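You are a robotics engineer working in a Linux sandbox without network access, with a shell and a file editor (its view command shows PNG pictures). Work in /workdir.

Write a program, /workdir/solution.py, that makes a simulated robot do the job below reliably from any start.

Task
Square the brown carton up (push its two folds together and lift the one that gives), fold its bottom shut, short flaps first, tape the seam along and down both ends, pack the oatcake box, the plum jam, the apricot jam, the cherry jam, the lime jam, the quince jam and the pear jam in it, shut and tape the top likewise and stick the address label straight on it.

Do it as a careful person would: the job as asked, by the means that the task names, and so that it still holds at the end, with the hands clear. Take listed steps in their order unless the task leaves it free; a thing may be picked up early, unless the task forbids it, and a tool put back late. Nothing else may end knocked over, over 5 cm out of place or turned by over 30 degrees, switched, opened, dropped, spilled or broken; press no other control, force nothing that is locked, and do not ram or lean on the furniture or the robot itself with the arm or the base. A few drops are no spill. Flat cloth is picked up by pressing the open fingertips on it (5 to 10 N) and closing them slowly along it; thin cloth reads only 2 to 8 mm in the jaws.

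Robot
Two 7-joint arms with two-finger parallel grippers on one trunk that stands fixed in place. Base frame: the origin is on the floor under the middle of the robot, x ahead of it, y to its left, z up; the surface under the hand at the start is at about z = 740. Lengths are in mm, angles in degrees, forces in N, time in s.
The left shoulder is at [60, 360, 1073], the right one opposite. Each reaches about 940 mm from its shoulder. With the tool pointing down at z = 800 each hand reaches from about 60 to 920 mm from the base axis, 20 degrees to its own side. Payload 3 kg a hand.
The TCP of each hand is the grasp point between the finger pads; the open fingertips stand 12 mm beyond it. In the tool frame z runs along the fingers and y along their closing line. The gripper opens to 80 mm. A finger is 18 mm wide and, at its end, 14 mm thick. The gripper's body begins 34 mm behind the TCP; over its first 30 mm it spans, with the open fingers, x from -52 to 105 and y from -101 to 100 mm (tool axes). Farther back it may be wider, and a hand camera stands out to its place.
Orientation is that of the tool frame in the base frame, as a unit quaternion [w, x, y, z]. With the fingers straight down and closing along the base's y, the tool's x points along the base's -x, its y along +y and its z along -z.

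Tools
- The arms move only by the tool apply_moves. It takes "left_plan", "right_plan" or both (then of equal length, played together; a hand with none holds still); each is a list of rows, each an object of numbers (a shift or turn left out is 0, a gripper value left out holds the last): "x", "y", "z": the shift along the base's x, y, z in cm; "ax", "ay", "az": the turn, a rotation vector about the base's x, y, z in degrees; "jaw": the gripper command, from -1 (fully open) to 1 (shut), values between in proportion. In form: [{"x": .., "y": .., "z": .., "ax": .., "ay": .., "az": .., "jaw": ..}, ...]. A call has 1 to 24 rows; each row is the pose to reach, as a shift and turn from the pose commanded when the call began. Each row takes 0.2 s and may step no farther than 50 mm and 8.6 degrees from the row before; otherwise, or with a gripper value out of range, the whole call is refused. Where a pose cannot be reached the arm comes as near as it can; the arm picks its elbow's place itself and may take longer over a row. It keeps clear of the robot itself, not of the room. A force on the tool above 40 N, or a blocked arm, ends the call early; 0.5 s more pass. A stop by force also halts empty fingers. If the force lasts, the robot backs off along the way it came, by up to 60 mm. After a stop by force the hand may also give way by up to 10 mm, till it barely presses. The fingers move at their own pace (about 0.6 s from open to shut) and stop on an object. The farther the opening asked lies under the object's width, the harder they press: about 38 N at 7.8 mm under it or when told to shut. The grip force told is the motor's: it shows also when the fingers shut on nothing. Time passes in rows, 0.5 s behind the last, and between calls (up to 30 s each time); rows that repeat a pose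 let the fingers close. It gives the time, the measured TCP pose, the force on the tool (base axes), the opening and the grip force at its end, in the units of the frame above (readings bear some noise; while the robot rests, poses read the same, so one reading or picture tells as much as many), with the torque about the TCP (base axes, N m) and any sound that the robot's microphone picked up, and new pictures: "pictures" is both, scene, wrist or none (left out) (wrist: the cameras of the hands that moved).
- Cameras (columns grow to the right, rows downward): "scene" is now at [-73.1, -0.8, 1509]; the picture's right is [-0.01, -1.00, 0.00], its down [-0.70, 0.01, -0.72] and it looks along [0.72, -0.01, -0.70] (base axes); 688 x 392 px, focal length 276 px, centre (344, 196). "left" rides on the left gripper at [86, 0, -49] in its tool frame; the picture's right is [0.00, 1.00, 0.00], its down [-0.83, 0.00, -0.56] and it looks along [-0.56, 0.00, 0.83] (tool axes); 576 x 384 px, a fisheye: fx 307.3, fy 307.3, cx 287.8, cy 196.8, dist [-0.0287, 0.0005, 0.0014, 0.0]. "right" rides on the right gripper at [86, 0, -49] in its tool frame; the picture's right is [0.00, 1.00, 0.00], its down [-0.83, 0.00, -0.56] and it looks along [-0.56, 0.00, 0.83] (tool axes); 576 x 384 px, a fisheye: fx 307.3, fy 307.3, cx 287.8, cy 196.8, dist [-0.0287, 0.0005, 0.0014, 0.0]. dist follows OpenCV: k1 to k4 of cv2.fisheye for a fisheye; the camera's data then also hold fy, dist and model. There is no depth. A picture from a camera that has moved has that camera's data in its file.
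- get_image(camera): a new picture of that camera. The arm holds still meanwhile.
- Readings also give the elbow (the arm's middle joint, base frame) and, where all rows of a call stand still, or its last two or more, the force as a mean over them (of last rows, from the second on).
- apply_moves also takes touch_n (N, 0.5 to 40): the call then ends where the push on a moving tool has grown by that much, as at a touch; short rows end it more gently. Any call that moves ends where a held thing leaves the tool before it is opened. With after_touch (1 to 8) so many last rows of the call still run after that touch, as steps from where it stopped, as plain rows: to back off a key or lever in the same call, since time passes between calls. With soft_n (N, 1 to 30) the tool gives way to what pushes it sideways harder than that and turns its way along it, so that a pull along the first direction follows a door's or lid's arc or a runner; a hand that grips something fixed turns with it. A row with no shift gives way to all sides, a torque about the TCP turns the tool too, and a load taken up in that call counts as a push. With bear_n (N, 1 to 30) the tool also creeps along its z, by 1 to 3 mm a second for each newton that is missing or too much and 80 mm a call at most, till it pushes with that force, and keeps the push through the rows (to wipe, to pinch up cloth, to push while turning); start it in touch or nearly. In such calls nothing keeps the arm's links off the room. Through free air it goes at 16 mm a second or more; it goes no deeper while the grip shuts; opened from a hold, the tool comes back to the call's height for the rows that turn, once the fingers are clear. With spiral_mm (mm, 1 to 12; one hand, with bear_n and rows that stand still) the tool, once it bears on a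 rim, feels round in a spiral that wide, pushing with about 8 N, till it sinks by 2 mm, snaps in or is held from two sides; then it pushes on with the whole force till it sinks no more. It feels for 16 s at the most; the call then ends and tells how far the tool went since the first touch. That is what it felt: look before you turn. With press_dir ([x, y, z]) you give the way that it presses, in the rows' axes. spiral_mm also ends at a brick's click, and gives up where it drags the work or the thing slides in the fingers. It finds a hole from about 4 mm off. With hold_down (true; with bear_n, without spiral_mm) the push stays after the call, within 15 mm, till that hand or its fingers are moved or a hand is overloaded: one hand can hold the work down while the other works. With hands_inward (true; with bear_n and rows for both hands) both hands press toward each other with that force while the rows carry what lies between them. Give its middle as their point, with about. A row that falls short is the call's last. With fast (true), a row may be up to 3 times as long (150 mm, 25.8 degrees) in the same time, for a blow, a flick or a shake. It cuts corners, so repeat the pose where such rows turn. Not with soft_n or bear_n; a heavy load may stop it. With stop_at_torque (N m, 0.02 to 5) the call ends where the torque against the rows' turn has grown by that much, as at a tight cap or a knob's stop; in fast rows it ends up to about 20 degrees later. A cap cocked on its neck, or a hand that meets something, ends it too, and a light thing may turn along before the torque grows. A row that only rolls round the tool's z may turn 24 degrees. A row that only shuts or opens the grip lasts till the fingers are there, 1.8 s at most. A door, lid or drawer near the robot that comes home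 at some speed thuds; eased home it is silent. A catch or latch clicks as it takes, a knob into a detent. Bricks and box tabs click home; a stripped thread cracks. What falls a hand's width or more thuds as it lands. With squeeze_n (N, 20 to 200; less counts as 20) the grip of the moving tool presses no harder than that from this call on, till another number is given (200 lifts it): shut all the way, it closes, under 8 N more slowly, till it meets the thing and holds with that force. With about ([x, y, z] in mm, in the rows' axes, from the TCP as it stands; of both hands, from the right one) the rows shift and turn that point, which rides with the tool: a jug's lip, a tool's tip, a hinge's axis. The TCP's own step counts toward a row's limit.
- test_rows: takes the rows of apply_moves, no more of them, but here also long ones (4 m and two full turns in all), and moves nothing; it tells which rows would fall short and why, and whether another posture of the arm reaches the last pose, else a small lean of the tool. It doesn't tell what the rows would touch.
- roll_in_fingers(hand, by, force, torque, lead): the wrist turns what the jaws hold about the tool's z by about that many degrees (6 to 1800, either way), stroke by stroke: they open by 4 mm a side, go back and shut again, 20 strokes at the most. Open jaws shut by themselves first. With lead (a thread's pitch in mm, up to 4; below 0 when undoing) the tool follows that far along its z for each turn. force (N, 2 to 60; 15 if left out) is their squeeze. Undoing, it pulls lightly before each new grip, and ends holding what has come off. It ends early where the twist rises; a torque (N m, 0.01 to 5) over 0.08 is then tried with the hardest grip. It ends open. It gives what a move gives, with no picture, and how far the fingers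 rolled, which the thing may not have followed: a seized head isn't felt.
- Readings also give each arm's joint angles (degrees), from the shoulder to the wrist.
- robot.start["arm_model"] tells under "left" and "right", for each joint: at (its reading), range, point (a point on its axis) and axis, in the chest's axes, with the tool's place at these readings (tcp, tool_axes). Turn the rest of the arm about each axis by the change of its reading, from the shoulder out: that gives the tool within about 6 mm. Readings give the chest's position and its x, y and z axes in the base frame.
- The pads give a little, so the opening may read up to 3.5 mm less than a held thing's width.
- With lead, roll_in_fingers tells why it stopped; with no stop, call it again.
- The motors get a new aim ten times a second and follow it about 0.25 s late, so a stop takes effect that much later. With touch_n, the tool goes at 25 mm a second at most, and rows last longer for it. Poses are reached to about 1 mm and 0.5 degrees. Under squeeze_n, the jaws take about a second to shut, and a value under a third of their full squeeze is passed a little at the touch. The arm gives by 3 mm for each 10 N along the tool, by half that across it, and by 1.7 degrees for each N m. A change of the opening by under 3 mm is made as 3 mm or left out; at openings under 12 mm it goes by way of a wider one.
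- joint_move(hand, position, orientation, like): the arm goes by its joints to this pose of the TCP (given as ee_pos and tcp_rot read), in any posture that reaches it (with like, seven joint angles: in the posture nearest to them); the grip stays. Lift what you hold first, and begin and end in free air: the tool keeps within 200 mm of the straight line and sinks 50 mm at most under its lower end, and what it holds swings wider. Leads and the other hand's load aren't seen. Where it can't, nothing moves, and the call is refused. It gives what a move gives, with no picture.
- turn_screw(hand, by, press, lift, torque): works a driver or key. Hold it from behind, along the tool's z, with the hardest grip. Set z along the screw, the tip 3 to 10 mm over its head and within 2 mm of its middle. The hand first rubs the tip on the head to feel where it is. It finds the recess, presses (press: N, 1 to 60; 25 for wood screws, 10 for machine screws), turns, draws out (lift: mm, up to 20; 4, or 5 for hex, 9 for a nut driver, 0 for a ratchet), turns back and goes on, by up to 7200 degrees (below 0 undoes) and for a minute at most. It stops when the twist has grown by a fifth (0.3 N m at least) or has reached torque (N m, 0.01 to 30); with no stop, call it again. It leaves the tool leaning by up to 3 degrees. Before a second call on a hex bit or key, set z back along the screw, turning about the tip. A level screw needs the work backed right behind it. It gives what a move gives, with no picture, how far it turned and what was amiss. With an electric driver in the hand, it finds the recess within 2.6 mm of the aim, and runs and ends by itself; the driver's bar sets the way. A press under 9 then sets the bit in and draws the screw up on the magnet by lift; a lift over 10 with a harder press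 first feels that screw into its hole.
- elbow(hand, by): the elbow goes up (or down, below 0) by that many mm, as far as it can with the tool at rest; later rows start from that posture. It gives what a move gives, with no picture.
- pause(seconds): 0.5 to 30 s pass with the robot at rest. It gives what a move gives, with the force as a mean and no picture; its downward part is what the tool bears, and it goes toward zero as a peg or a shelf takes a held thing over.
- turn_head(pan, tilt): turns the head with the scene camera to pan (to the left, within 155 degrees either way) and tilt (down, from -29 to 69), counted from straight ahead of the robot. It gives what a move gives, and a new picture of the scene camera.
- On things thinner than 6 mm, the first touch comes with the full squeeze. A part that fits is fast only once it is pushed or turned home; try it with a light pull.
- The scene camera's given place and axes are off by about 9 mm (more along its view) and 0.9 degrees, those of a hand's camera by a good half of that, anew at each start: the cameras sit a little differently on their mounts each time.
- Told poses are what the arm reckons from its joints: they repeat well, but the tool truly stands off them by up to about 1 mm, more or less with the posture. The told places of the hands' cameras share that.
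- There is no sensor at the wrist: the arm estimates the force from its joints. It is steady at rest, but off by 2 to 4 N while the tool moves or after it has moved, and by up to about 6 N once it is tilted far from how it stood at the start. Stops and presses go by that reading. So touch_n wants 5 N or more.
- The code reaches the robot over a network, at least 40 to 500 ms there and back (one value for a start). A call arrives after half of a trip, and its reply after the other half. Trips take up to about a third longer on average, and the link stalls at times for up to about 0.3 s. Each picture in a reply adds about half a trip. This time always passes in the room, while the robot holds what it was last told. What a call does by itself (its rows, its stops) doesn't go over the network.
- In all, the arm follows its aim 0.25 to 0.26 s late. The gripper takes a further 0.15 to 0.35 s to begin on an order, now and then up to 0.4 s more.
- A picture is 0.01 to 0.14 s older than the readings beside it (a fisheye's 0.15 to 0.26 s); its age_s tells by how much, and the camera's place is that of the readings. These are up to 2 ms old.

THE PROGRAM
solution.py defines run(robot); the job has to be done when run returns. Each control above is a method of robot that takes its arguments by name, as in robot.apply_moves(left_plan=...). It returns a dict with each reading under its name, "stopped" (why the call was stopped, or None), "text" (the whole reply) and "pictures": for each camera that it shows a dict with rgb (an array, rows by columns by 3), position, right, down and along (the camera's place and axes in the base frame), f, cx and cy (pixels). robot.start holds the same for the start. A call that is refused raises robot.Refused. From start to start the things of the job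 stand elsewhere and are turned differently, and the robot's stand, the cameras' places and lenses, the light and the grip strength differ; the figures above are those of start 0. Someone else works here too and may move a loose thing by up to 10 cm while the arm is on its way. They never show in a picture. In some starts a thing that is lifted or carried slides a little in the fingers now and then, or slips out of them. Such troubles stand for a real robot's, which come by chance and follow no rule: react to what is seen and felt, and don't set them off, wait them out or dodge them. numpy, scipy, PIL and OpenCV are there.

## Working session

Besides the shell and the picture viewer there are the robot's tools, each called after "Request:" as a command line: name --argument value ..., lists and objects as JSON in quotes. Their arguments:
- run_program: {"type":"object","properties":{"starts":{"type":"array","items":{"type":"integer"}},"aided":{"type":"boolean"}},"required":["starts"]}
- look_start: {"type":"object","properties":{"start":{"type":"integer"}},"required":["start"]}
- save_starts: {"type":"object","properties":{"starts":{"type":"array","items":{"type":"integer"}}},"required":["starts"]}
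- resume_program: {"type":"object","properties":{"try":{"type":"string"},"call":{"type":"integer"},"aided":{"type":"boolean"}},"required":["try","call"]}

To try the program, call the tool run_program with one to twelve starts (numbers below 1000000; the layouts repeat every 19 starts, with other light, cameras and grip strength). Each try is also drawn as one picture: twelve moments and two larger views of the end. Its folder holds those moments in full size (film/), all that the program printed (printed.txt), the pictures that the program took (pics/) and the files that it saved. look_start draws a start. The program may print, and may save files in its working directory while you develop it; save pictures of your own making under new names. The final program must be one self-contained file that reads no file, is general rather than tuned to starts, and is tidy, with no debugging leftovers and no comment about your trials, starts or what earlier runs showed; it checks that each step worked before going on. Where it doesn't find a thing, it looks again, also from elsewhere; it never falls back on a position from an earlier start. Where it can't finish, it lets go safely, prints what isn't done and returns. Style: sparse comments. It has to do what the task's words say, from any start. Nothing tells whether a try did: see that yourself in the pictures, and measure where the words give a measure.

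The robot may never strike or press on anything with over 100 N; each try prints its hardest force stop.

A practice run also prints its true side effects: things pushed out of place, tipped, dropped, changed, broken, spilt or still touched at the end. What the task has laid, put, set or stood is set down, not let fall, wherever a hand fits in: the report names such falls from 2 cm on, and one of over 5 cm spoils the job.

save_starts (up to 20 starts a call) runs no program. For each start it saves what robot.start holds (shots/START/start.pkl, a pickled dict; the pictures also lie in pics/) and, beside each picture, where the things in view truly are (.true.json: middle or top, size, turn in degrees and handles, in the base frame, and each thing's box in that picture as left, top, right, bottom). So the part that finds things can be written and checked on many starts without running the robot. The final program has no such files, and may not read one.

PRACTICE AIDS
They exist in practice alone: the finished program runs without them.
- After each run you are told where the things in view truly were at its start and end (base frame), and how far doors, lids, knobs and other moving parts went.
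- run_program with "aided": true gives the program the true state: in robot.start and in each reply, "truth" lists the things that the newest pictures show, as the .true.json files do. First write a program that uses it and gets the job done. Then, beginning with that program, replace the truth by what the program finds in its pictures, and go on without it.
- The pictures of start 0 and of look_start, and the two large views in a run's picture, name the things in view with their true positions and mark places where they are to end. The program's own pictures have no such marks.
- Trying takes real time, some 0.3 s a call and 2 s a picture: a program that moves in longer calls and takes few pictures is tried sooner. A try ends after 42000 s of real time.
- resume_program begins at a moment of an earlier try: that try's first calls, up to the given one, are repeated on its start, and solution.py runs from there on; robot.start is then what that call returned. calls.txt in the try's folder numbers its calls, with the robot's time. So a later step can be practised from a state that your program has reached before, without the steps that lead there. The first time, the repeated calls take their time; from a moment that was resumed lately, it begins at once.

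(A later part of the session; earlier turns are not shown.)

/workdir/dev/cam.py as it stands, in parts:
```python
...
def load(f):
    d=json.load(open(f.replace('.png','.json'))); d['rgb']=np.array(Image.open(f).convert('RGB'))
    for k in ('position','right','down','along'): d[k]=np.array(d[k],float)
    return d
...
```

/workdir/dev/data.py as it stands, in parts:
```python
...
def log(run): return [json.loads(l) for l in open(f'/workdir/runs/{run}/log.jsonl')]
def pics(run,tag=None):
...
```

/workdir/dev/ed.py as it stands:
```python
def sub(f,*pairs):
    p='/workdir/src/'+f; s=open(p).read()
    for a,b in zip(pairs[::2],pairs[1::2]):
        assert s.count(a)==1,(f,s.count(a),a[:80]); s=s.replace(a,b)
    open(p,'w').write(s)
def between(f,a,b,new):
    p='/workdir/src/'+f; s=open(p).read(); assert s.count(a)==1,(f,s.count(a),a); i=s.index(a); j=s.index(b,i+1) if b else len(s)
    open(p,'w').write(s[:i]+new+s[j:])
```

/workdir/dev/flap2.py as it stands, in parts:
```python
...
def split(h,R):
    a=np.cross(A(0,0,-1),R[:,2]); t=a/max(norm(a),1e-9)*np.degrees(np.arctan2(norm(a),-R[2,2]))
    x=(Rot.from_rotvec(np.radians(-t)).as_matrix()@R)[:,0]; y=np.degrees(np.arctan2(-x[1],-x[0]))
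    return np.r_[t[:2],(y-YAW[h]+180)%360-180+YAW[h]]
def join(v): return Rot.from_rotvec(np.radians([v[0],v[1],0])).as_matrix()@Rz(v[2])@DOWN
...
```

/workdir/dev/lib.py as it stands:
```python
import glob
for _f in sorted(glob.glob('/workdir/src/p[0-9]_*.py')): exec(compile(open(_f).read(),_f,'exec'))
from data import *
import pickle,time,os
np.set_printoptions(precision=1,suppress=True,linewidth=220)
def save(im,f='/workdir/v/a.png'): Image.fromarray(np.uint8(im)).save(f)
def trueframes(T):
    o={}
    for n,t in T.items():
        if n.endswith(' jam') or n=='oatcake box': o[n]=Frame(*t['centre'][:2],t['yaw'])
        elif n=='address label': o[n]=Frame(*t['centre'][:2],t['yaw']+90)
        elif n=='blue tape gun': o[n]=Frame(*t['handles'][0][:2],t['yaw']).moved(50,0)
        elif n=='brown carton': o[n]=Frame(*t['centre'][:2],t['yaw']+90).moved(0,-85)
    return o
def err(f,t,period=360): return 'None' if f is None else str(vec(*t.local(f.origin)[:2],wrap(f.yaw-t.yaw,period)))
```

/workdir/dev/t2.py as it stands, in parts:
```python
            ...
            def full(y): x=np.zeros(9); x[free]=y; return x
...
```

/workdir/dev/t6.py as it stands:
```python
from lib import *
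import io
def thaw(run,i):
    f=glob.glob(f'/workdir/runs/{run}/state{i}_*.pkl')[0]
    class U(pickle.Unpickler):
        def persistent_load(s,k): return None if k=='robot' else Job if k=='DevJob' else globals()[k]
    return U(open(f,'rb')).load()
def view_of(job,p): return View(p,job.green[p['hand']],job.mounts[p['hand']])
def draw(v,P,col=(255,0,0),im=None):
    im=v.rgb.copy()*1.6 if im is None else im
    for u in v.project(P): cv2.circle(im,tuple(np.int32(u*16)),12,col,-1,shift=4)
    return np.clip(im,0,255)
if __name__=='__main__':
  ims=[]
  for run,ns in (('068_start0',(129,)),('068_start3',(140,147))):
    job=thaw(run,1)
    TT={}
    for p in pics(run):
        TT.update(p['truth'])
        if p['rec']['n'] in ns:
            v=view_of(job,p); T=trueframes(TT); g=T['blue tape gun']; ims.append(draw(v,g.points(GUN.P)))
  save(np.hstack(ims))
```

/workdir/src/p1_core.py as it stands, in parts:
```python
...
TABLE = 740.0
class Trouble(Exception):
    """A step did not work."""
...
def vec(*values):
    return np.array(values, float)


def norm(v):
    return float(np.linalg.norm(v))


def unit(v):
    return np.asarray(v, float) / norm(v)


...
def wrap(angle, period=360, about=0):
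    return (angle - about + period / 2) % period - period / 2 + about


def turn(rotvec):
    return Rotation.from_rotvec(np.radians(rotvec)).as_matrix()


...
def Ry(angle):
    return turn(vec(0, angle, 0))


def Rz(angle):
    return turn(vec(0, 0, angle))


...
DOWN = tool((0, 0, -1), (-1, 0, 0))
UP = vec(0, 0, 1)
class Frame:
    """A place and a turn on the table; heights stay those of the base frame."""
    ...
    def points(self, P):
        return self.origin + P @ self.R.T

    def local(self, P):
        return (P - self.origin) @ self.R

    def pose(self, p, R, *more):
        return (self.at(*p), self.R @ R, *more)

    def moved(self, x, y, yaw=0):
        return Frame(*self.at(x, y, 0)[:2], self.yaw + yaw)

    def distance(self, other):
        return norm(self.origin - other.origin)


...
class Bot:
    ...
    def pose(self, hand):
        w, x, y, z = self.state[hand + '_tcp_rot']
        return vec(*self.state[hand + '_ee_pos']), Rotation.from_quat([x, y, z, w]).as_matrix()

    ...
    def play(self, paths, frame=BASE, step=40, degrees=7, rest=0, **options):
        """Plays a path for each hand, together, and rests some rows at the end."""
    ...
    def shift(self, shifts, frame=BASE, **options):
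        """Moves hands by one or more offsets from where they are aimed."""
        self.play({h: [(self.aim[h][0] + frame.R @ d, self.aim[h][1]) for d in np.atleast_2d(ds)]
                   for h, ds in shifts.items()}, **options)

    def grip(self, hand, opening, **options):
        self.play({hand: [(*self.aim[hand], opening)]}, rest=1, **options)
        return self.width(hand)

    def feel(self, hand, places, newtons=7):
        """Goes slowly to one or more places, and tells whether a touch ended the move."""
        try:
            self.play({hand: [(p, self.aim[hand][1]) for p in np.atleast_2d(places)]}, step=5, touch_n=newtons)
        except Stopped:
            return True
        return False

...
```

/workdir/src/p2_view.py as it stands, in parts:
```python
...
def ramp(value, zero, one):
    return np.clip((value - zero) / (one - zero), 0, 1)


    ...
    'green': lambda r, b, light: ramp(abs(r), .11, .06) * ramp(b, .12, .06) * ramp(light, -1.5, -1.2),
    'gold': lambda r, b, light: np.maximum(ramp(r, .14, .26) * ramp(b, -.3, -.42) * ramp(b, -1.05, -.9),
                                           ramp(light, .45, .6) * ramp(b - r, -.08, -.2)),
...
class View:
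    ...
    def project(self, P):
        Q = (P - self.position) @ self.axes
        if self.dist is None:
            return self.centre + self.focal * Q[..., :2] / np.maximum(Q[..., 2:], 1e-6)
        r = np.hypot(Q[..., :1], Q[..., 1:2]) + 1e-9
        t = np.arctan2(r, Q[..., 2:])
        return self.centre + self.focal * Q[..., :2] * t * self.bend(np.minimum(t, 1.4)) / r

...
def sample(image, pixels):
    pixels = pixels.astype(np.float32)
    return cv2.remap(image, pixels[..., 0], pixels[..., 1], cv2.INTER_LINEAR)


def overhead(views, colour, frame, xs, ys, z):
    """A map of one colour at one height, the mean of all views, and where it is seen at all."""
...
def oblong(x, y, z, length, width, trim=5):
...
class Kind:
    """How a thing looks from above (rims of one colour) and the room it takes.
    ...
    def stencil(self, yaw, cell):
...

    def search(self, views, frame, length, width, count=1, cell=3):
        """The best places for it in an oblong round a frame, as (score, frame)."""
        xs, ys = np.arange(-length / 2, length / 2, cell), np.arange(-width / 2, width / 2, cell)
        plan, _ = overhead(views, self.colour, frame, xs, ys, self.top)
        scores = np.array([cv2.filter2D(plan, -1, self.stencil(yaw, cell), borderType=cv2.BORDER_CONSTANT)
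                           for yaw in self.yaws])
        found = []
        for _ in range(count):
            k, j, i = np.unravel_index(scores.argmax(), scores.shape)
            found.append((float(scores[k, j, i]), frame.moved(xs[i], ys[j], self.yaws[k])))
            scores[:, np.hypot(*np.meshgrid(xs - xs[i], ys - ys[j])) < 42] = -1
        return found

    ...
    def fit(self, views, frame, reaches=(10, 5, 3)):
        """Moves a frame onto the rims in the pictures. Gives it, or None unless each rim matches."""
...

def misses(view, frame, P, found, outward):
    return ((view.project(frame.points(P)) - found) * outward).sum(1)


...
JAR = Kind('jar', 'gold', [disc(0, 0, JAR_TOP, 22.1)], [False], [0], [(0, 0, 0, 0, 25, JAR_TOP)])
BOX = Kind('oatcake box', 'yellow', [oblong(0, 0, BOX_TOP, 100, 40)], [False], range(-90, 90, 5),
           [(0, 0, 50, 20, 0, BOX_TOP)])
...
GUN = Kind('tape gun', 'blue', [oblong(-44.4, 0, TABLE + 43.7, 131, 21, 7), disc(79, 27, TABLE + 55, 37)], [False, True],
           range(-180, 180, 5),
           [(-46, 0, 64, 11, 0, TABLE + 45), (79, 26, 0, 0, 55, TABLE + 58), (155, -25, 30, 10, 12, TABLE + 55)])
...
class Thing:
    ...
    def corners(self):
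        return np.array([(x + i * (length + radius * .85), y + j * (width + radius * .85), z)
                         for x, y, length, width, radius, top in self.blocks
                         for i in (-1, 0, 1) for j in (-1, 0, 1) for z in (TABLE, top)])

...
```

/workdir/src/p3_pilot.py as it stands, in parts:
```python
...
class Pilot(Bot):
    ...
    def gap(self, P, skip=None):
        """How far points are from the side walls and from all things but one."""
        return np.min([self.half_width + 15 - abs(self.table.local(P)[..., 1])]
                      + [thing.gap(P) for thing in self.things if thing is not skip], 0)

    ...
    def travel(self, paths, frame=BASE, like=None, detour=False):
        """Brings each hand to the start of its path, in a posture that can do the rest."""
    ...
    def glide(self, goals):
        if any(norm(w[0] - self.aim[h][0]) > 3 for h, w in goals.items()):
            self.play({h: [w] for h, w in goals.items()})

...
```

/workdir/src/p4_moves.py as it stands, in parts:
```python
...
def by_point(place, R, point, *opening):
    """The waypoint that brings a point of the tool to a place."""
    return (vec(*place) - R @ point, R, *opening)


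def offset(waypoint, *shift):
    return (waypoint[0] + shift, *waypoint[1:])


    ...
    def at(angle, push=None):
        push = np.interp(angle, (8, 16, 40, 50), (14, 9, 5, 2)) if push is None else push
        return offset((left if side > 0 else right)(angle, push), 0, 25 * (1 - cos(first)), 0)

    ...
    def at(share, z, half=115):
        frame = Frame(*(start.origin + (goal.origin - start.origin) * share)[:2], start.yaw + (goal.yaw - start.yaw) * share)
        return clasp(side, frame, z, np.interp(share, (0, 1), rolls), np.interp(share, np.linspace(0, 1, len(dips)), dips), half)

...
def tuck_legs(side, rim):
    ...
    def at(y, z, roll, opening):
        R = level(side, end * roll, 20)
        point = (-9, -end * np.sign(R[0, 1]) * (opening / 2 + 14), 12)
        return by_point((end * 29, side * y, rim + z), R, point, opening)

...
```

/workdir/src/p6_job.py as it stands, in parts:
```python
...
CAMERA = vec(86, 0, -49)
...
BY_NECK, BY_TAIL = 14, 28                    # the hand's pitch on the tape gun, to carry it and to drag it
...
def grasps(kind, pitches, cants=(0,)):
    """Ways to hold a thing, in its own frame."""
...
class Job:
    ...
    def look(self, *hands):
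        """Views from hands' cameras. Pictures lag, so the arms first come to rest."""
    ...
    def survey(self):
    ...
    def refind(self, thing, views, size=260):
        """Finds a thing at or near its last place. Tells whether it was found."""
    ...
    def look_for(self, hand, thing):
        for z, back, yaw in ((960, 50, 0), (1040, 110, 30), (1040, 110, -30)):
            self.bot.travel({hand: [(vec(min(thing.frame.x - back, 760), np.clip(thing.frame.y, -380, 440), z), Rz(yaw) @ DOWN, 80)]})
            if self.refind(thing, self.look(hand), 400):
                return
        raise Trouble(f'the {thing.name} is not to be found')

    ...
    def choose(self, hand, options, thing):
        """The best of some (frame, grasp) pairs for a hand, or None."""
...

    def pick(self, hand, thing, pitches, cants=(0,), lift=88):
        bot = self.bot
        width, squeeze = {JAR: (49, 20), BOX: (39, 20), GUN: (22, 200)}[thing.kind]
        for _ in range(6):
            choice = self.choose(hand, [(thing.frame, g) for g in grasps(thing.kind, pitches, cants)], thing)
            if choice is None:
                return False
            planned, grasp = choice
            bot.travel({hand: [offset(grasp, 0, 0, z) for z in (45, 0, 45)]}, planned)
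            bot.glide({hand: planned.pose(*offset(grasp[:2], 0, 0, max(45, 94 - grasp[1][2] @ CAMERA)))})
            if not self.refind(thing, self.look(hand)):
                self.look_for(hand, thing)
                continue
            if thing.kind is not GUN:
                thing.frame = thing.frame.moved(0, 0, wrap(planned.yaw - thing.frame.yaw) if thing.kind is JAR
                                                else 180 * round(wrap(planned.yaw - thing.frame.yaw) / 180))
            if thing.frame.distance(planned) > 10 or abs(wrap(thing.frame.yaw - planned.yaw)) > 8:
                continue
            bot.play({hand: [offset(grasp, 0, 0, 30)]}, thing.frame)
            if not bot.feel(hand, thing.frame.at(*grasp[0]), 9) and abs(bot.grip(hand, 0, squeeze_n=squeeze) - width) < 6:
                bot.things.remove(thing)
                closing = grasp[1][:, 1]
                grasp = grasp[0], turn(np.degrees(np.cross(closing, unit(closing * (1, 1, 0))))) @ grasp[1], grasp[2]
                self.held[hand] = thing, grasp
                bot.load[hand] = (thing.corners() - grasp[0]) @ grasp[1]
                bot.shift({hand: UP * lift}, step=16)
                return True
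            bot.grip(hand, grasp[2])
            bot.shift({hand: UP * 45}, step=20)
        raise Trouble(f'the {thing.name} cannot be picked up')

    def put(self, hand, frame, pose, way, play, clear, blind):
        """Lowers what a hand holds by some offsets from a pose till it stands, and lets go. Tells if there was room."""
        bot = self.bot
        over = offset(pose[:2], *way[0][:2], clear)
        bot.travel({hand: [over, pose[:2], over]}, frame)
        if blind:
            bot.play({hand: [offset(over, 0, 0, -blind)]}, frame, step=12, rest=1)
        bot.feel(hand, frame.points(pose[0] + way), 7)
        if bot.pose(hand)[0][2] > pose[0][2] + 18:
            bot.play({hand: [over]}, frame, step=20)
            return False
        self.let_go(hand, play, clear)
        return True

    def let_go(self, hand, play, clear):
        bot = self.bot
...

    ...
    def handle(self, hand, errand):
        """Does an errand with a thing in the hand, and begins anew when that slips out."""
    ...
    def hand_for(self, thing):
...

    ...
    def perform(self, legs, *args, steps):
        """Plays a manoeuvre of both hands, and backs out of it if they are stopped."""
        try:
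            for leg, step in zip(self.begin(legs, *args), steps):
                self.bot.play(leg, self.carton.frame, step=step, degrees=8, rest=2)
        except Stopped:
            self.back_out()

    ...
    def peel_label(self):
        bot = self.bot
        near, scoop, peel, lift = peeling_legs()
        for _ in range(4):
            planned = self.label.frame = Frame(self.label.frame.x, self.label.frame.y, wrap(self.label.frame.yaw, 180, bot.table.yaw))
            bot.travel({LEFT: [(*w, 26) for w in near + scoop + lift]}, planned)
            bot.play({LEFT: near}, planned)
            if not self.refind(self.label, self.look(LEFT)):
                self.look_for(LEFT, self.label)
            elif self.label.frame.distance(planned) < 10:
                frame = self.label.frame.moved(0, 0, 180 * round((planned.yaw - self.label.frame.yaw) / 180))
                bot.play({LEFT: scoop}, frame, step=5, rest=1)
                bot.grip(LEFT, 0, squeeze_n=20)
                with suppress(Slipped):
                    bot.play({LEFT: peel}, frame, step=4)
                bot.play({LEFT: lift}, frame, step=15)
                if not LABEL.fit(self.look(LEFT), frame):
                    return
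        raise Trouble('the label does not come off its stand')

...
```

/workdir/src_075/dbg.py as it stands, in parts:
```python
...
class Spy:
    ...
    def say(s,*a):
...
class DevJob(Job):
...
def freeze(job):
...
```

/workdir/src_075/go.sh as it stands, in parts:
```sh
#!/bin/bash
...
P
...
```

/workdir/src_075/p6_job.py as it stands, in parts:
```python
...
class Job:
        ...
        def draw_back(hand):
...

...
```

```bash
cd /workdir/dev; cat > e.py <<'P'
from ed import *
sub('p4_moves.py','''        return by_point((end * 29, side * y, rim + z), R, point, opening)''','''        return by_point((end * 29, side * y, rim + z + 3 * ramp(roll, 15, 45)), R, point, opening)''')
sub('p6_job.py','''                self.bot.play(leg, self.carton.frame, step=step, degrees=8, rest=2)
''','''                with suppress(Slipped):
                    self.bot.play(leg, self.carton.frame, step=step, degrees=8, rest=2)
''')
between('p6_job.py','    def pick(self','    def put(self','''    def pick(self, hand, thing, pitches, cants=(0,), lift=88):
        """Looks at a thing from close by and takes it. Tells if there was a way to."""
        bot = self.bot
        for _ in range(6):
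            choice = self.choose(hand, [(thing.frame, g) for g in grasps(thing.kind, pitches, cants)], thing)
            if choice is None:
                return False
            planned, grasp = choice
            bot.travel({hand: [offset(grasp, 0, 0, z) for z in (45, 0, 45)]}, planned)
            height = max(45, 94 - grasp[1][2] @ CAMERA) + 60 * (BY_TAIL in pitches)
            bot.glide({hand: planned.pose(*offset(grasp[:2], 0, 0, height))})
            if not self.refind(thing, self.look(hand)):
                self.look_for(hand, thing)
                continue
            if thing.kind is not GUN:
                thing.frame = thing.frame.moved(0, 0, wrap(planned.yaw - thing.frame.yaw) if thing.kind is JAR
                                                else 180 * round(wrap(planned.yaw - thing.frame.yaw) / 180))
            if thing.frame.distance(planned) < 10 and abs(wrap(thing.frame.yaw - planned.yaw)) < 8:
                if self.take(hand, thing, grasp, lift):
                    return True
        raise Trouble(f'the {thing.name} cannot be picked up')

    def take(self, hand, thing, grasp, lift=88):
        bot = self.bot
        width, squeeze = {BOX: (39, 20), GUN: (22, 200)}.get(thing.kind, (49, 20))
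        bot.play({hand: [offset(grasp, 0, 0, 30)]}, thing.frame)
        if bot.feel(hand, thing.frame.at(*grasp[0]), 9) or abs(bot.grip(hand, 0, squeeze_n=squeeze) - width) > 6:
            bot.grip(hand, grasp[2])
            bot.shift({hand: UP * 45}, step=20)
            return False
        bot.things.remove(thing)
        closing = grasp[1][:, 1]
        grasp = grasp[0], turn(np.degrees(np.cross(closing, unit(closing * (1, 1, 0))))) @ grasp[1], grasp[2]
        self.held[hand] = thing, grasp
        bot.load[hand] = (thing.corners() - grasp[0]) @ grasp[1]
        bot.shift({hand: UP * lift}, step=16)
        return True

''')
P
python3 e.py; cd ../src; cat > x_lay.py <<'P'
def drive(robot,first,last,state=None,n=0):
    r=Spy(robot,n); job=DevJob(r); job.survey(); bot=job.bot; open(f'state1_{r.n}.pkl','wb').write(freeze(job)); rng=np.random.default_rng(int(abs(job.goods[1].frame.x)))
    def shots(hand,f):
        for z,back,yaw in (960,0,0),(960,50,30),(1040,110,-30):
            bot.travel({hand:[(vec(min(f.x-back+60,760),np.clip(f.y,-380,440),z),Rz(yaw)@DOWN,80)]}); job.look(hand)
    for jar in job.goods[1:]:
      try:
        hand=job.hand_for(jar)
        if not job.handle(hand,lambda: job.pick(hand,jar,(-42,))): continue
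        p,R,o=job.held[hand][1]; best=None
        for _ in range(300):
            f=Frame(jar.frame.x+rng.uniform(-60,60),jar.frame.y+rng.uniform(-90,90),rng.uniform(0,360))
            g=(vec(24,0,TABLE+44),Ry(0)@Rz(180)@Ry(-42)@DOWN,70)
            if bot.gap(f.at(0,0,TABLE))>45 and bot.table.local(f.origin)[0]>60 and (best:=job.choose(hand,[(f,g)],jar)): break
        bot.travel({hand:[offset(g[:2],0,0,z) for z in (90,0)]},f); bot.play({hand:[g[:2]]},f,step=12); bot.grip(hand,70); job.let_go(hand,10,88)
        jar.frame=f; bot.things.append(jar); r.say('LAID',jar.name,f.x,f.y,f.yaw); shots(hand,f); bot.draw_back(hand)
      except Trouble as e: print(jar.name,e); break
P
EXTRA=x_lay.py ./go.sh 0 0 0
```

```text
(no output)
```

Request:
run_program --starts '[19,21,26,36]' --aided true

```text
start 19: the program ran to its end; ended at 295 s after 191 calls; force stops 0; side effects: none; picture: runs/085_start19/film.png
truly, at the start (base frame, mm): oatcake box middle [719.0, 250.0, 770.0], turned 57.0 degrees; brown carton inside top [675.0, 70.0, 828.0], turned -90.0 degrees; plum jam middle [765.0, 368.0, 772.0], turned 77.0 degrees; apricot jam middle [563.0, 234.0, 772.0], turned 22.0 degrees; cherry jam middle [625.0, 432.0, 772.0], turned -41.0 degrees; lime jam middle [599.0, -341.0, 772.0], turned 100.0 degrees; quince jam middle [593.0, -466.0, 772.0], turned -20.0 degrees; pear jam middle [690.0, -287.0, 772.0], turned -75.0 degrees; address label middle [845.0, 295.0, 815.0], turned -90.0 degrees; brown carton back bottom flap middle [626.0, -100.0, 752.0], turned to 0.0 degrees (shut 90.0, open 0.0); brown carton back wall middle [720.0, -100.0, 752.0], turned to 178.0 degrees (shut 90.0, open 0.0); brown carton left bottom flap middle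 [630.0, 105.0, 749.0], turned to 0.0 degrees (shut 90.0, open 0.0); brown carton front bottom flap middle [626.0, 70.0, 742.0], turned to 0.0 degrees (shut 90.0, open 0.0); brown carton back top flap middle [814.0, -100.0, 752.0], turned to 0.0 degrees (shut 90.0, open 0.0); brown carton left wall middle [720.0, 105.0, 749.0], turned to 2.0 degrees (shut 90.0, open 0.0)
truly, at the end (base frame, mm): oatcake box middle [719.0, 250.0, 770.0], turned 57.0 degrees; brown carton inside top [675.0, 70.0, 828.0], turned -90.0 degrees; plum jam middle [823.0, 432.0, 764.0], turned -107.0 degrees; apricot jam middle [570.0, 243.0, 764.0], turned -178.0 degrees; cherry jam middle [602.0, 351.0, 765.0], turned -86.0 degrees; lime jam middle [583.0, -328.0, 765.0], turned -152.0 degrees; quince jam middle [601.0, -499.0, 765.0], turned -85.0 degrees; pear jam middle [701.0, -299.0, 765.0], turned -150.0 degrees; address label middle [845.0, 295.0, 815.0], turned -90.0 degrees; brown carton back bottom flap middle [626.0, -100.0, 752.0], turned to 0.0 degrees (shut 90.0, open 0.0); brown carton left bottom flap middle [630.0, 105.0, 749.0], turned to 0.0 degrees (shut 90.0, open 0.0); brown carton front bottom flap middle [626.0, 70.0, 742.0], turned to 0.0 degrees (shut 90.0, open 0.0); brown carton left wall middle [720.0, 105.0, 749.0], turned to 2.0 degrees (shut 90.0, open 0.0); brown carton back wall middle [720.0, -100.0, 752.0], turned to 178.0 degrees (shut 90.0, open 0.0)
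truly, parts that move: brown carton back bottom flap turns from 90 (shut) to 0 (open) degrees: 0 at the start, 0 to 0 on the way, 0 at the end; brown carton back wall turns from 90 (shut) to 0 (open) degrees: 178 at the start, 178 to 178 on the way, 178 at the end; brown carton left bottom flap turns from 90 (shut) to 0 (open) degrees: 0 at the start, 0 to 0 on the way, 0 at the end; brown carton front bottom flap turns from 90 (shut) to 0 (open) degrees: 0 at the start, 0 to 0 on the way, 0 at the end; brown carton back top flap turns from 90 (shut) to 0 (open) degrees: 0 at the start, 0 to 0 on the way, 0 at the end; brown carton left wall turns from 90 (shut) to 0 (open) degrees: 2 at the start, 2 to 2 on the way, 2 at the end; brown carton left top flap turns from 90 (shut) to 0 (open) degrees: 0 at the start, 0 to 0 on the way, 0 at the end; brown carton right bottom flap turns from 90 (shut) to 0 (open) degrees: -0 at the start, -0 to -0 on the way, -0 at the end

start 21: the program ran to its end; ended at 245 s after 150 calls; force stops 0; side effects: parcel jar is still touched; picture: runs/085_start21/film.png
truly, at the start (base frame, mm): brown carton middle [720.0, 70.0, 742.0], turned -90.0 degrees; oatcake box middle [702.0, 441.0, 770.0], turned 43.0 degrees; brown carton inside top [675.0, 70.0, 828.0], turned -90.0 degrees; plum jam middle [598.0, 283.0, 772.0], turned 46.0 degrees; apricot jam middle [742.0, 327.0, 772.0], turned -59.0 degrees; cherry jam middle [753.0, 247.0, 772.0], turned 27.0 degrees; lime jam middle [595.0, -256.0, 772.0], turned 14.0 degrees; quince jam middle [587.0, -429.0, 772.0], turned 86.0 degrees; pear jam middle [690.0, -287.0, 772.0], turned -75.0 degrees; address label middle [845.0, 295.0, 815.0], turned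 -90.0 degrees; brown carton left bottom flap middle [630.0, 105.0, 749.0], turned to 0.0 degrees (shut 90.0, open 0.0); brown carton back bottom flap middle [626.0, -100.0, 752.0], turned to 0.0 degrees (shut 90.0, open 0.0); brown carton back wall middle [720.0, -100.0, 752.0], turned to 178.0 degrees (shut 90.0, open 0.0); brown carton front bottom flap middle [626.0, 70.0, 742.0], turned to 0.0 degrees (shut 90.0, open 0.0); brown carton left wall middle [720.0, 105.0, 749.0], turned to 2.0 degrees (shut 90.0, open 0.0); brown carton back top flap middle [814.0, -100.0, 752.0], turned to 0.0 degrees (shut 90.0, open 0.0)
truly, at the end (base frame, mm): brown carton middle [720.0, 70.0, 742.0], turned -90.0 degrees; oatcake box middle [702.0, 443.0, 770.0], turned 43.0 degrees; brown carton inside top [675.0, 70.0, 828.0], turned -90.0 degrees; plum jam middle [613.0, 250.0, 765.0], turned -5.0 degrees; apricot jam middle [708.0, 334.0, 764.0], turned -106.0 degrees; cherry jam middle [709.0, 242.0, 765.0], turned 175.0 degrees; lime jam middle [536.0, -290.0, 1043.0], turned -149.0 degrees; quince jam middle [587.0, -429.0, 772.0], turned 86.0 degrees; pear jam middle [690.0, -287.0, 772.0], turned -75.0 degrees; address label middle [845.0, 295.0, 815.0], turned -90.0 degrees; brown carton back bottom flap middle [626.0, -100.0, 752.0], turned to 0.0 degrees (shut 90.0, open 0.0); brown carton left bottom flap middle [630.0, 105.0, 749.0], turned to 0.0 degrees (shut 90.0, open 0.0); brown carton front bottom flap middle [626.0, 70.0, 742.0], turned to 0.0 degrees (shut 90.0, open 0.0); brown carton left wall middle [720.0, 105.0, 749.0], turned to 2.0 degrees (shut 90.0, open 0.0); brown carton back wall middle [720.0, -100.0, 752.0], turned to 178.0 degrees (shut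 90.0, open 0.0)
truly, parts that move: brown carton left bottom flap turns from 90 (shut) to 0 (open) degrees: 0 at the start, 0 to 0 on the way, 0 at the end; brown carton back bottom flap turns from 90 (shut) to 0 (open) degrees: 0 at the start, 0 to 0 on the way, 0 at the end; brown carton back wall turns from 90 (shut) to 0 (open) degrees: 178 at the start, 178 to 178 on the way, 178 at the end; brown carton front bottom flap turns from 90 (shut) to 0 (open) degrees: 0 at the start, 0 to 0 on the way, 0 at the end; brown carton left wall turns from 90 (shut) to 0 (open) degrees: 2 at the start, 2 to 2 on the way, 2 at the end; brown carton back top flap turns from 90 (shut) to 0 (open) degrees: 0 at the start, 0 to 0 on the way, 0 at the end; brown carton left top flap turns from 90 (shut) to 0 (open) degrees: 0 at the start, 0 to 0 on the way, 0 at the end; brown carton right bottom flap turns from 90 (shut) to 0 (open) degrees: -0 at the start, -0 to -0 on the way, -0 at the end
lime jam no safe way for the arm

start 26: the program ran to its end; ended at 338 s after 173 calls; force stops 0; side effects: none; picture: runs/085_start26/film.png
truly, at the start (base frame, mm): brown carton middle [706.0, 61.0, 742.0], turned -92.0 degrees; oatcake box middle [751.0, 294.0, 770.0], turned 87.0 degrees; brown carton inside top [661.0, 62.0, 828.0], turned -92.0 degrees; plum jam middle [617.0, 341.0, 772.0], turned 11.0 degrees; apricot jam middle [612.0, 468.0, 772.0], turned 172.0 degrees; cherry jam middle [640.0, 241.0, 772.0], turned 33.0 degrees; lime jam middle [604.0, -287.0, 772.0], turned -53.0 degrees; quince jam middle [634.0, -403.0, 772.0], turned 3.0 degrees; pear jam middle [792.0, -257.0, 772.0], turned -75.0 degrees; address label middle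 [892.0, 294.0, 815.0], turned -61.0 degrees; brown carton back bottom flap middle [607.0, -106.0, 752.0], turned to 0.0 degrees (shut 90.0, open 0.0); brown carton back wall middle [701.0, -109.0, 752.0], turned to 178.0 degrees (shut 90.0, open 0.0); brown carton left bottom flap middle [617.0, 99.0, 749.0], turned to 0.0 degrees (shut 90.0, open 0.0); brown carton back top flap middle [794.0, -112.0, 752.0], turned to 0.0 degrees (shut 90.0, open 0.0); brown carton front bottom flap middle [612.0, 64.0, 742.0], turned to 0.0 degrees (shut 90.0, open 0.0); brown carton left wall middle [707.0, 96.0, 749.0], turned to 2.0 degrees (shut 90.0, open 0.0)
truly, at the end (base frame, mm): brown carton middle [706.0, 61.0, 742.0], turned -92.0 degrees; oatcake box middle [751.0, 294.0, 770.0], turned 87.0 degrees; brown carton inside top [661.0, 62.0, 828.0], turned -92.0 degrees; plum jam middle [636.0, 365.0, 764.0], turned 90.0 degrees; apricot jam middle [623.0, 539.0, 765.0], turned -19.0 degrees; cherry jam middle [671.0, 243.0, 765.0], turned 38.0 degrees; lime jam middle [618.0, -308.0, 765.0], turned -56.0 degrees; quince jam middle [636.0, -392.0, 765.0], turned -118.0 degrees; pear jam middle [767.0, -287.0, 765.0], turned 45.0 degrees; address label middle [892.0, 294.0, 815.0], turned -61.0 degrees; brown carton back bottom flap middle [607.0, -106.0, 752.0], turned to 0.0 degrees (shut 90.0, open 0.0); brown carton left bottom flap middle [617.0, 99.0, 749.0], turned to 0.0 degrees (shut 90.0, open 0.0); brown carton back wall middle [701.0, -109.0, 752.0], turned to 178.0 degrees (shut 90.0, open 0.0); brown carton front bottom flap middle [612.0, 64.0, 742.0], turned to 0.0 degrees (shut 90.0, open 0.0); brown carton left wall middle [707.0, 96.0, 749.0], turned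 to 2.0 degrees (shut 90.0, open 0.0); brown carton back top flap middle [794.0, -112.0, 752.0], turned to 0.0 degrees (shut 90.0, open 0.0)
truly, parts that move: brown carton back bottom flap turns from 90 (shut) to 0 (open) degrees: 0 at the start, 0 to 0 on the way, 0 at the end; brown carton back wall turns from 90 (shut) to 0 (open) degrees: 178 at the start, 178 to 178 on the way, 178 at the end; brown carton left bottom flap turns from 90 (shut) to 0 (open) degrees: 0 at the start, 0 to 0 on the way, 0 at the end; brown carton back top flap turns from 90 (shut) to 0 (open) degrees: 0 at the start, 0 to 0 on the way, 0 at the end; brown carton front bottom flap turns from 90 (shut) to 0 (open) degrees: 0 at the start, 0 to 0 on the way, 0 at the end; brown carton left wall turns from 90 (shut) to 0 (open) degrees: 2 at the start, 2 to 2 on the way, 2 at the end; brown carton right bottom flap turns from 90 (shut) to 0 (open) degrees: -0 at the start, -0 to -0 on the way, -0 at the end; brown carton left top flap turns from 90 (shut) to 0 (open) degrees: 0 at the start, 0 to 0 on the way, 0 at the end

start 36: the program ran to its end; ended at 104 s after 55 calls; force stops 0; side effects: parcel jar was dropped, not set down; plum jam was let fall 5 cm into its place; picture: runs/085_start36/film.png
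truly, at the start (base frame, mm): brown carton middle [673.0, 122.0, 742.0], turned -85.0 degrees; oatcake box middle [713.0, 482.0, 770.0], turned 71.0 degrees; brown carton inside top [629.0, 118.0, 828.0], turned -85.0 degrees; plum jam middle [614.0, 305.0, 772.0], turned -117.0 degrees; apricot jam middle [632.0, 418.0, 772.0], turned -79.0 degrees; cherry jam middle [704.0, 311.0, 772.0], turned 168.0 degrees; lime jam middle [598.0, -223.0, 772.0], turned 133.0 degrees; quince jam middle [613.0, -435.0, 772.0], turned -84.0 degrees; pear jam middle [715.0, -196.0, 772.0], turned -101.0 degrees; address label middle [908.0, 235.0, 815.0], turned -86.0 degrees; brown carton left bottom flap middle [581.0, 149.0, 749.0], turned to 0.0 degrees (shut 90.0, open 0.0); brown carton left wall middle [670.0, 157.0, 749.0], turned to 2.0 degrees (shut 90.0, open 0.0); brown carton front bottom flap middle [580.0, 114.0, 742.0], turned to 0.0 degrees (shut 90.0, open 0.0); brown carton left top flap middle [760.0, 165.0, 749.0], turned to 0.0 degrees (shut 90.0, open 0.0); brown carton back bottom flap middle [595.0, -55.0, 752.0], turned to 0.0 degrees (shut 90.0, open 0.0); brown carton back wall middle [688.0, -47.0, 752.0], turned to 178.0 degrees (shut 90.0, open 0.0)
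truly, at the end (base frame, mm): oatcake box middle [713.0, 482.0, 770.0], turned 71.0 degrees; brown carton inside top [629.0, 118.0, 828.0], turned -85.0 degrees; plum jam middle [628.0, 247.0, 770.0], turned -156.0 degrees; apricot jam middle [632.0, 418.0, 772.0], turned -79.0 degrees; cherry jam middle [704.0, 311.0, 772.0], turned 168.0 degrees; lime jam middle [598.0, -223.0, 772.0], turned 133.0 degrees; quince jam middle [613.0, -435.0, 772.0], turned -84.0 degrees; pear jam middle [715.0, -196.0, 772.0], turned -101.0 degrees; address label middle [908.0, 235.0, 815.0], turned -86.0 degrees; blue tape gun middle [831.0, -362.0, 769.0], turned 28.0 degrees; brown carton right top flap middle [781.0, -74.0, 745.0], turned to 0.0 degrees (shut 90.0, open 0.0); brown carton right bottom flap middle [602.0, -90.0, 745.0], turned to -0.0 degrees (shut 90.0, open 0.0); brown carton back wall middle [688.0, -47.0, 752.0], turned to 178.0 degrees (shut 90.0, open 0.0); brown carton back top flap middle [782.0, -39.0, 752.0], turned to -0.0 degrees (shut 90.0, open 0.0); brown carton back bottom flap middle [595.0, -55.0, 752.0], turned to 0.0 degrees (shut 90.0, open 0.0); brown carton left bottom flap middle [581.0, 149.0, 749.0], turned to 0.0 degrees (shut 90.0, open 0.0)
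truly, parts that move: brown carton left bottom flap turns from 90 (shut) to 0 (open) degrees: 0 at the start, 0 to 0 on the way, 0 at the end; brown carton left wall turns from 90 (shut) to 0 (open) degrees: 2 at the start, 2 to 2 on the way, 2 at the end; brown carton front bottom flap turns from 90 (shut) to 0 (open) degrees: 0 at the start, 0 to 0 on the way, 0 at the end; brown carton left top flap turns from 90 (shut) to 0 (open) degrees: 0 at the start, 0 to 0 on the way, -0 at the end; brown carton back bottom flap turns from 90 (shut) to 0 (open) degrees: 0 at the start, 0 to 0 on the way, 0 at the end; brown carton back wall turns from 90 (shut) to 0 (open) degrees: 178 at the start, 178 to 178 on the way, 178 at the end; brown carton right wall turns from 90 (shut) to 0 (open) degrees: 2 at the start, 2 to 2 on the way, 2 at the end; brown carton front top flap turns from 90 (shut) to 0 (open) degrees: 0 at the start, 0 to 0 on the way, 0 at the end
plum jam the plum jam is not to be found
```

```bash
cd /workdir/dev; python3 lg.py 085_start36 20 40 | cut -c1-230; python3 lg.py 085_start21 140 150 | cut -c1-230; cat data.py | head -30; cat > t43.py <<'P'
from t6 import *
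def cases():
    for run in '085_start19','085_start21','085_start26':
        job=thaw(run,1); PP={p['rec']['n']:p for p in pics(run)}
        for r in map(json.loads,open(f'/workdir/runs/{run}/log.jsonl')):
            if r['call']=='say' and r['text'].startswith('LAID'):
                w=r['text'].split(); ps=[PP[n] for n in sorted(PP) if n>r['n']][:3]; t=ps[0]['truth'][w[1]+' jam']
                yield run,w[1],Frame(*t['centre'][:2],float(w[5])),[view_of(job,p) for p in ps],t
if __name__=='__main__':
    rows=[]
    for run,name,f,vs,t in cases():
        xs=np.arange(-60,60,1.); P=f.points(np.dstack([*np.meshgrid(xs,xs),np.full((120,120),TABLE+25)]))
        rows.append(np.hstack([sample(v.rgb,v.project(P))*1.5 for v in vs]+[255*np.dstack([overhead(vs,'gold',f,xs,xs,TABLE+25)[0]]*3)]))
    print(t); rows+=[rows[0]*0]*(-len(rows)%3); save(np.clip(np.vstack([np.hstack(rows[i:i+3]) for i in range(0,len(rows),3)]),0,255))
P
python3 t43.py
```

```text
20 get_i survey:1175>look:1162  
21 apply travel:737>change_posture:757>play:237 l[613 305 841]F[0 2 -2]w80 r[723 -285 1020]F[-1 0 -1]w80 
22 apply pick:1275>travel:746>play:237 l[614 305 841]F[0 3 -2]w80 r[723 -285 1020]F[-1 0 -1]w80 
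23 pause handle:1345>pick:1278>look:1161 l[614 305 841]F[0 3 -2]w80 r[723 -285 1020]F[-1 0 -1]w80 
24 get_i handle:1345>pick:1278>look:1162  
24 refind plum jam True moved 0.8 err [0.1 0.4 0. ]
25 apply pick:1285>take:1292>play:237 l[614 305 826]F[-1 2 -1]w80 r[723 -285 1020]F[0 -1 -1]w80 
26 apply take:1293>feel:273>play:237 l[614 304 796]F[-1 2 -2]w80 r[723 -285 1020]F[0 -1 0]w80 
27 apply take:1293>grip:267>play:237 l[614 304 796]F[-1 2 -2]w49 r[723 -285 1020]F[0 -1 0]w80 
28 apply take:1302>shift:263>play:237 l[615 305 884]F[-1 2 -2]w42 r[723 -285 1020]F[-1 0 0]w80 row 6 (left hand): the held thing left the tool
29 apply handle:1350>grip:267>play:237 l[615 304 884]F[-1 2 -2]w80 r[723 -285 1020]F[-1 -1 0]w80 
30 apply look_for:1224>travel:746>play:237 l[587 304 925]F[-2 0 0]w80 r[723 -285 1020]F[-1 1 1]w80 
31 apply look_for:1224>travel:746>play:237 l[564 304 960]F[0 2 -2]w80 r[723 -285 1020]F[0 1 0]w80 
32 pause handle:1353>look_for:1225>look:1161 l[564 304 960]F[0 2 -2]w80 r[723 -285 1020]F[0 1 0]w80 
33 get_i handle:1353>look_for:1225>look:1162  
33 REFIND plum jam False moved 0.0 err [-11.1 -57.8   0. ]
34 apply look_for:1224>travel:746>play:237 l[504 305 1040]F[-1 1 -1]w80 r[723 -284 1020]F[0 1 -1]w80 
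35 pause handle:1353>look_for:1225>look:1161 l[504 305 1040]F[-1 1 -2]w80 r[723 -285 1020]F[0 1 -1]w80 
36 get_i handle:1353>look_for:1225>look:1162  
36 REFIND plum jam False moved 0.0 err [-11.1 -57.8   0. ]
37 apply look_for:1224>travel:746>play:237 l[505 304 1040]F[0 1 -1]w80 r[723 -285 1020]F[0 1 -2]w80 
38 pause handle:1353>look_for:1225>look:1161 l[505 304 1040]F[0 1 -1]w80 r[723 -285 1020]F[0 1 -2]w80 
39 get_i handle:1353>look_for:1225>look:1162  
39 REFIND plum jam True moved 194.3 err [-135.4 -207.1    0. ]
40 apply travel:737>change_posture:757>play:237 l[660 375 948]F[-2 3 -2]w80 r[723 -285 1020]F[-1 2 -1]w80 
import json,sys,glob,numpy as np,cv2
from PIL import Image
def log(run): return [json.loads(l) for l in open(f'/workdir/runs/{run}/log.jsonl')]
def pics(run,tag=None):
    out=[]
    for r in log(run):
        if r['call']=='get_image' and (tag is None or r['tag'].startswith(tag)):
            p=dict(r['pic']); p['rgb']=np.array(Image.open(f"/workdir/runs/{run}/{r['file']}").convert('RGB')); p['rec']=r; p['hand']=r['camera']
            p['truth']={t['name']:t for t in r.get('truth') or []}
            for k in ('position','right','down','along'): p[k]=np.array(p[k],float)
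            out.append(p)
    return out
{'name': 'pear jam', 'centre': [767.0, -287.0, 765.0], 'size': [50.0, 50.0, 64.0], 'yaw': 45.0, 'tilt': 90, 'foot_top_z': [734.0, 796.0]}
```

View /workdir/v/a.png

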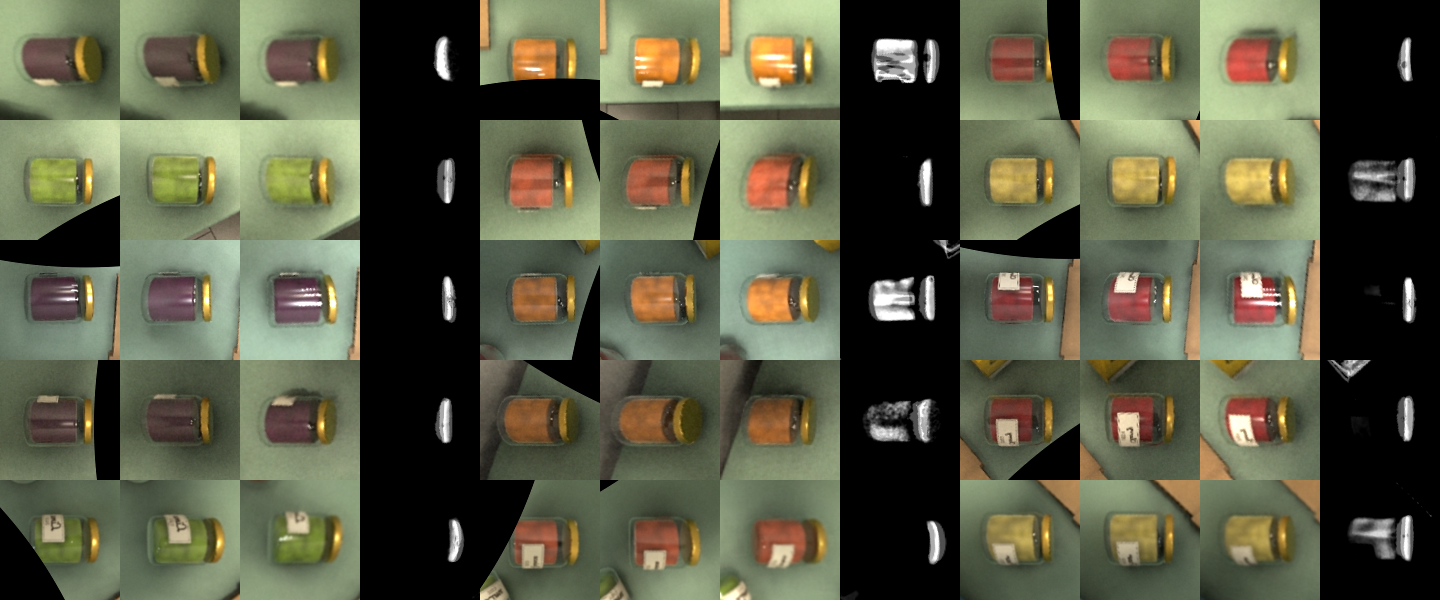

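```bash
cd /workdir/dev; cat > e.py <<'P'
from ed import *
sub('p2_view.py','''    def search(self, views, frame, length, width, count=1, cell=3):''','''    def scores(self, views, frame, xs, ys):
        plan, _ = overhead(views, self.colour, frame, xs, ys, self.top)
        return np.array([cv2.filter2D(plan, -1, self.stencil(yaw, xs[1] - xs[0]), borderType=cv2.BORDER_CONSTANT)
                         for yaw in self.yaws])

    def search(self, views, frame, length, width, count=1, cell=3):''','''        plan, _ = overhead(views, self.colour, frame, xs, ys, self.top)
        scores = np.array([cv2.filter2D(plan, -1, self.stencil(yaw, cell), borderType=cv2.BORDER_CONSTANT)
                           for yaw in self.yaws])
        found = []
''','''        scores, found = self.scores(views, frame, xs, ys), []
''','''def misses(view''','''class Fallen(Kind):
    """A jar on its side, with its lid toward x: a solid oblong that ends in a bar of gold."""

    def scores(self, *args):
        return np.minimum(super().scores(*args), FALLEN_LID.scores(*args))


def misses(view''','''BOX = Kind(''','''FALLEN = Fallen('jar', 'solid', [oblong(3, 0, TABLE + 25, 56, 44)], [True], range(-180, 180, 6), [(0, 0, 32, 25, 0, TABLE + 50)])
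FALLEN_LID = Kind('lid', 'gold', [oblong(28, 0, TABLE + 25, 10, 40, 1)], [True], FALLEN.yaws, [])
BOX = Kind(''','''    'gold': lambda''','''    'solid': lambda r, b, light: ramp(np.hypot(r, b), .08, .16),
    'gold': lambda''')
P
python3 e.py; cat > t44.py <<'P'
from t43 import *
for run,name,f,vs,t in cases():
    o=[]
    for V in [[v] for v in vs]+[vs]:
        c=FALLEN.search(V,f.moved(30,20,17),400,400,count=4); s,g=min(c,key=lambda c:c[1].distance(f))
        up=[(round(s,2),JAR.fit(V,g) is not None) for s,g in JAR.search(V,f,300,300,count=4) if g.distance(f)<45][:1]
        o.append(f'{s:.2f} {err(g,f)} up{up}')
    print(run[4:],name,' | '.join(o))
# upright jars: best JAR score and the best FALLEN score at them
import re
U=[];Fl=[]
for run in '082_start16','084_start21','084_start36','082_start22','084_start29':
    job=thaw(run,1)
    for p in pics(run):
        if re.search('look_for|pick|look_over',p['rec']['where']):
            v=view_of(job,p)
            for n,t in p['truth'].items():
                if n.endswith(' jam') and abs(t['centre'][2]-772)<1.5:
                    f=Frame(*t['centre'][:2],0); d=f.at(0,0,804)-v.position; px=v.project(f.at(0,0,804)[None])
                    if norm(d[:2])<-d[2]*.9 and 40<px[0,1]<230 and 40<px[0,0]<530:
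                        U.append(JAR.search([v],f,120,120)[0][0]); Fl.append(max([0]+[s for s,g in FALLEN.search([v],f,200,200,count=3) if g.distance(f)<40]))
print(len(U),np.percentile(U,[0,2,5,20,50]).round(2)*100,np.percentile(Fl,[50,80,95,100]).round(2)*100)
P
python3 t44.py
```

```text
start19 plum 0.82 [-9.7 -0.5 -1. ] up[] | 0.86 [-3.1 -1.6 -7. ] up[(0.25, False)] | 0.91 [-3.1 -1.6 -1. ] up[(0.25, False)] | 0.86 [-4.   1.2 -1. ] up[(0.24, False)]
start19 apricot 0.87 [ 3.5 -2.7 -1. ] up[(0.51, False)] | 0.90 [ 6.4 -1.9  5. ] up[(0.66, True)] | 0.76 [  7.2  -4.7 179. ] up[(0.56, True)] | 0.70 [ 3.5 -2.7 11. ] up[(0.57, False)]
start19 cherry 0.88 [-0.3 -0.8 -7. ] up[] | 0.93 [-3.1 -1.6 -1. ] up[] | 0.86 [-4.9  4.1 -1. ] up[(0.2, False)] | 0.84 [-1.1  2.1 -1. ] up[(0.21, False)]
start19 lime 0.91 [-1.1  2.1 -1. ] up[(0.17, False)] | 0.94 [ 2.6  0.1 -1. ] up[(0.21, False)] | 0.95 [-4.   1.2 -1. ] up[(0.26, False)] | 0.72 [-0.3 -0.8 -1. ] up[(0.21, False)]
start19 quince 0.82 [-1.1  2.1 -1. ] up[(0.21, False)] | 0.92 [-4.   1.2 -1. ] up[(0.22, False)] | 0.87 [-4.   1.2 -1. ] up[(0.27, False)] | 0.87 [-4.   1.2 -1. ] up[(0.22, False)]
start19 pear 0.92 [ 0.6 -3.6 -1. ] up[(0.34, False)] | 0.91 [ 2.6  0.1 -1. ] up[(0.36, False)] | 0.86 [-6.9  0.4 -1. ] up[(0.43, True)] | 0.69 [-0.3 -0.8 -1. ] up[(0.35, False)]
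start21 plum 0.94 [ 0.6 -3.6 -7. ] up[(0.17, False)] | 0.92 [-3.1 -1.6 -1. ] up[(0.17, False)] | 0.93 [ 2.6  0.1 -7. ] up[(0.2, False)] | 0.87 [ 0.6 -3.6 -7. ] up[(0.17, False)]
start21 apricot 0.93 [ 2.6  0.1 -1. ] up[(0.43, False)] | 0.93 [ 2.6  0.1 -1. ] up[(0.58, True)] | 0.85 [-1.1  2.1 -1. ] up[(0.79, True)] | 0.79 [-0.3 -0.8 -1. ] up[(0.53, False)]
start21 cherry 0.86 [-0.3 -0.8  5. ] up[(0.23, False)] | 0.88 [-3.1 -1.6 -1. ] up[(0.18, False)] | 0.83 [ 0.6 -3.6 -1. ] up[(0.19, False)] | 0.85 [-0.3 -0.8 -1. ] up[(0.19, False)]
start26 plum 0.91 [-0.3 -0.8 -1. ] up[] | 0.95 [-4.   1.2 -1. ] up[(0.23, False)] | 0.90 [-6.9  0.4 -1. ] up[(0.25, False)] | 0.84 [-3.1 -1.6 -1. ] up[(0.25, False)]
start26 apricot 0.69 [-3.1 -1.6 -1. ] up[(0.28, False)] | 0.54 [-6.9  0.4 -1. ] up[(0.3, False)] | 0.85 [-1.1  2.1 -1. ] up[(0.36, False)] | 0.70 [-4.   1.2 -1. ] up[(0.25, False)]
start26 cherry 0.89 [-1.1  2.1 -1. ] up[(0.17, False)] | 0.87 [-0.3 -0.8 -1. ] up[(0.2, False)] | 0.94 [-4.   1.2 -1. ] up[(0.24, False)] | 0.82 [-1.1  2.1 -7. ] up[(0.2, False)]
start26 lime 0.97 [ 5.5  1.  -1. ] up[(0.21, False)] | 0.88 [ 9.2 -1.   5. ] up[(0.19, False)] | 0.90 [ 6.4 -1.9  5. ] up[(0.22, False)] | 0.85 [ 8.4  1.9 -7. ] up[(0.2, False)]
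start26 quince 0.96 [ 4.6  3.9 -7. ] up[(0.22, False)] | 0.95 [ 4.6  3.9 -7. ] up[(0.2, False)] | 0.88 [ 8.4  1.9 -7. ] up[(0.24, True)] | 0.89 [ 8.4  1.9 -7. ] up[(0.21, False)]
start26 pear 0.90 [-2.2 -4.5 -1. ] up[(0.38, False)] | 0.89 [ 0.6 -3.6 -1. ] up[(0.35, False)] | 0.84 [-4.   1.2 -1. ] up[(0.55, True)] | 0.78 [-1.4 -7.4  5. ] up[(0.41, False)]
35 [ 89.  89.  91.  96. 100.] [70. 70. 71. 71.]
```

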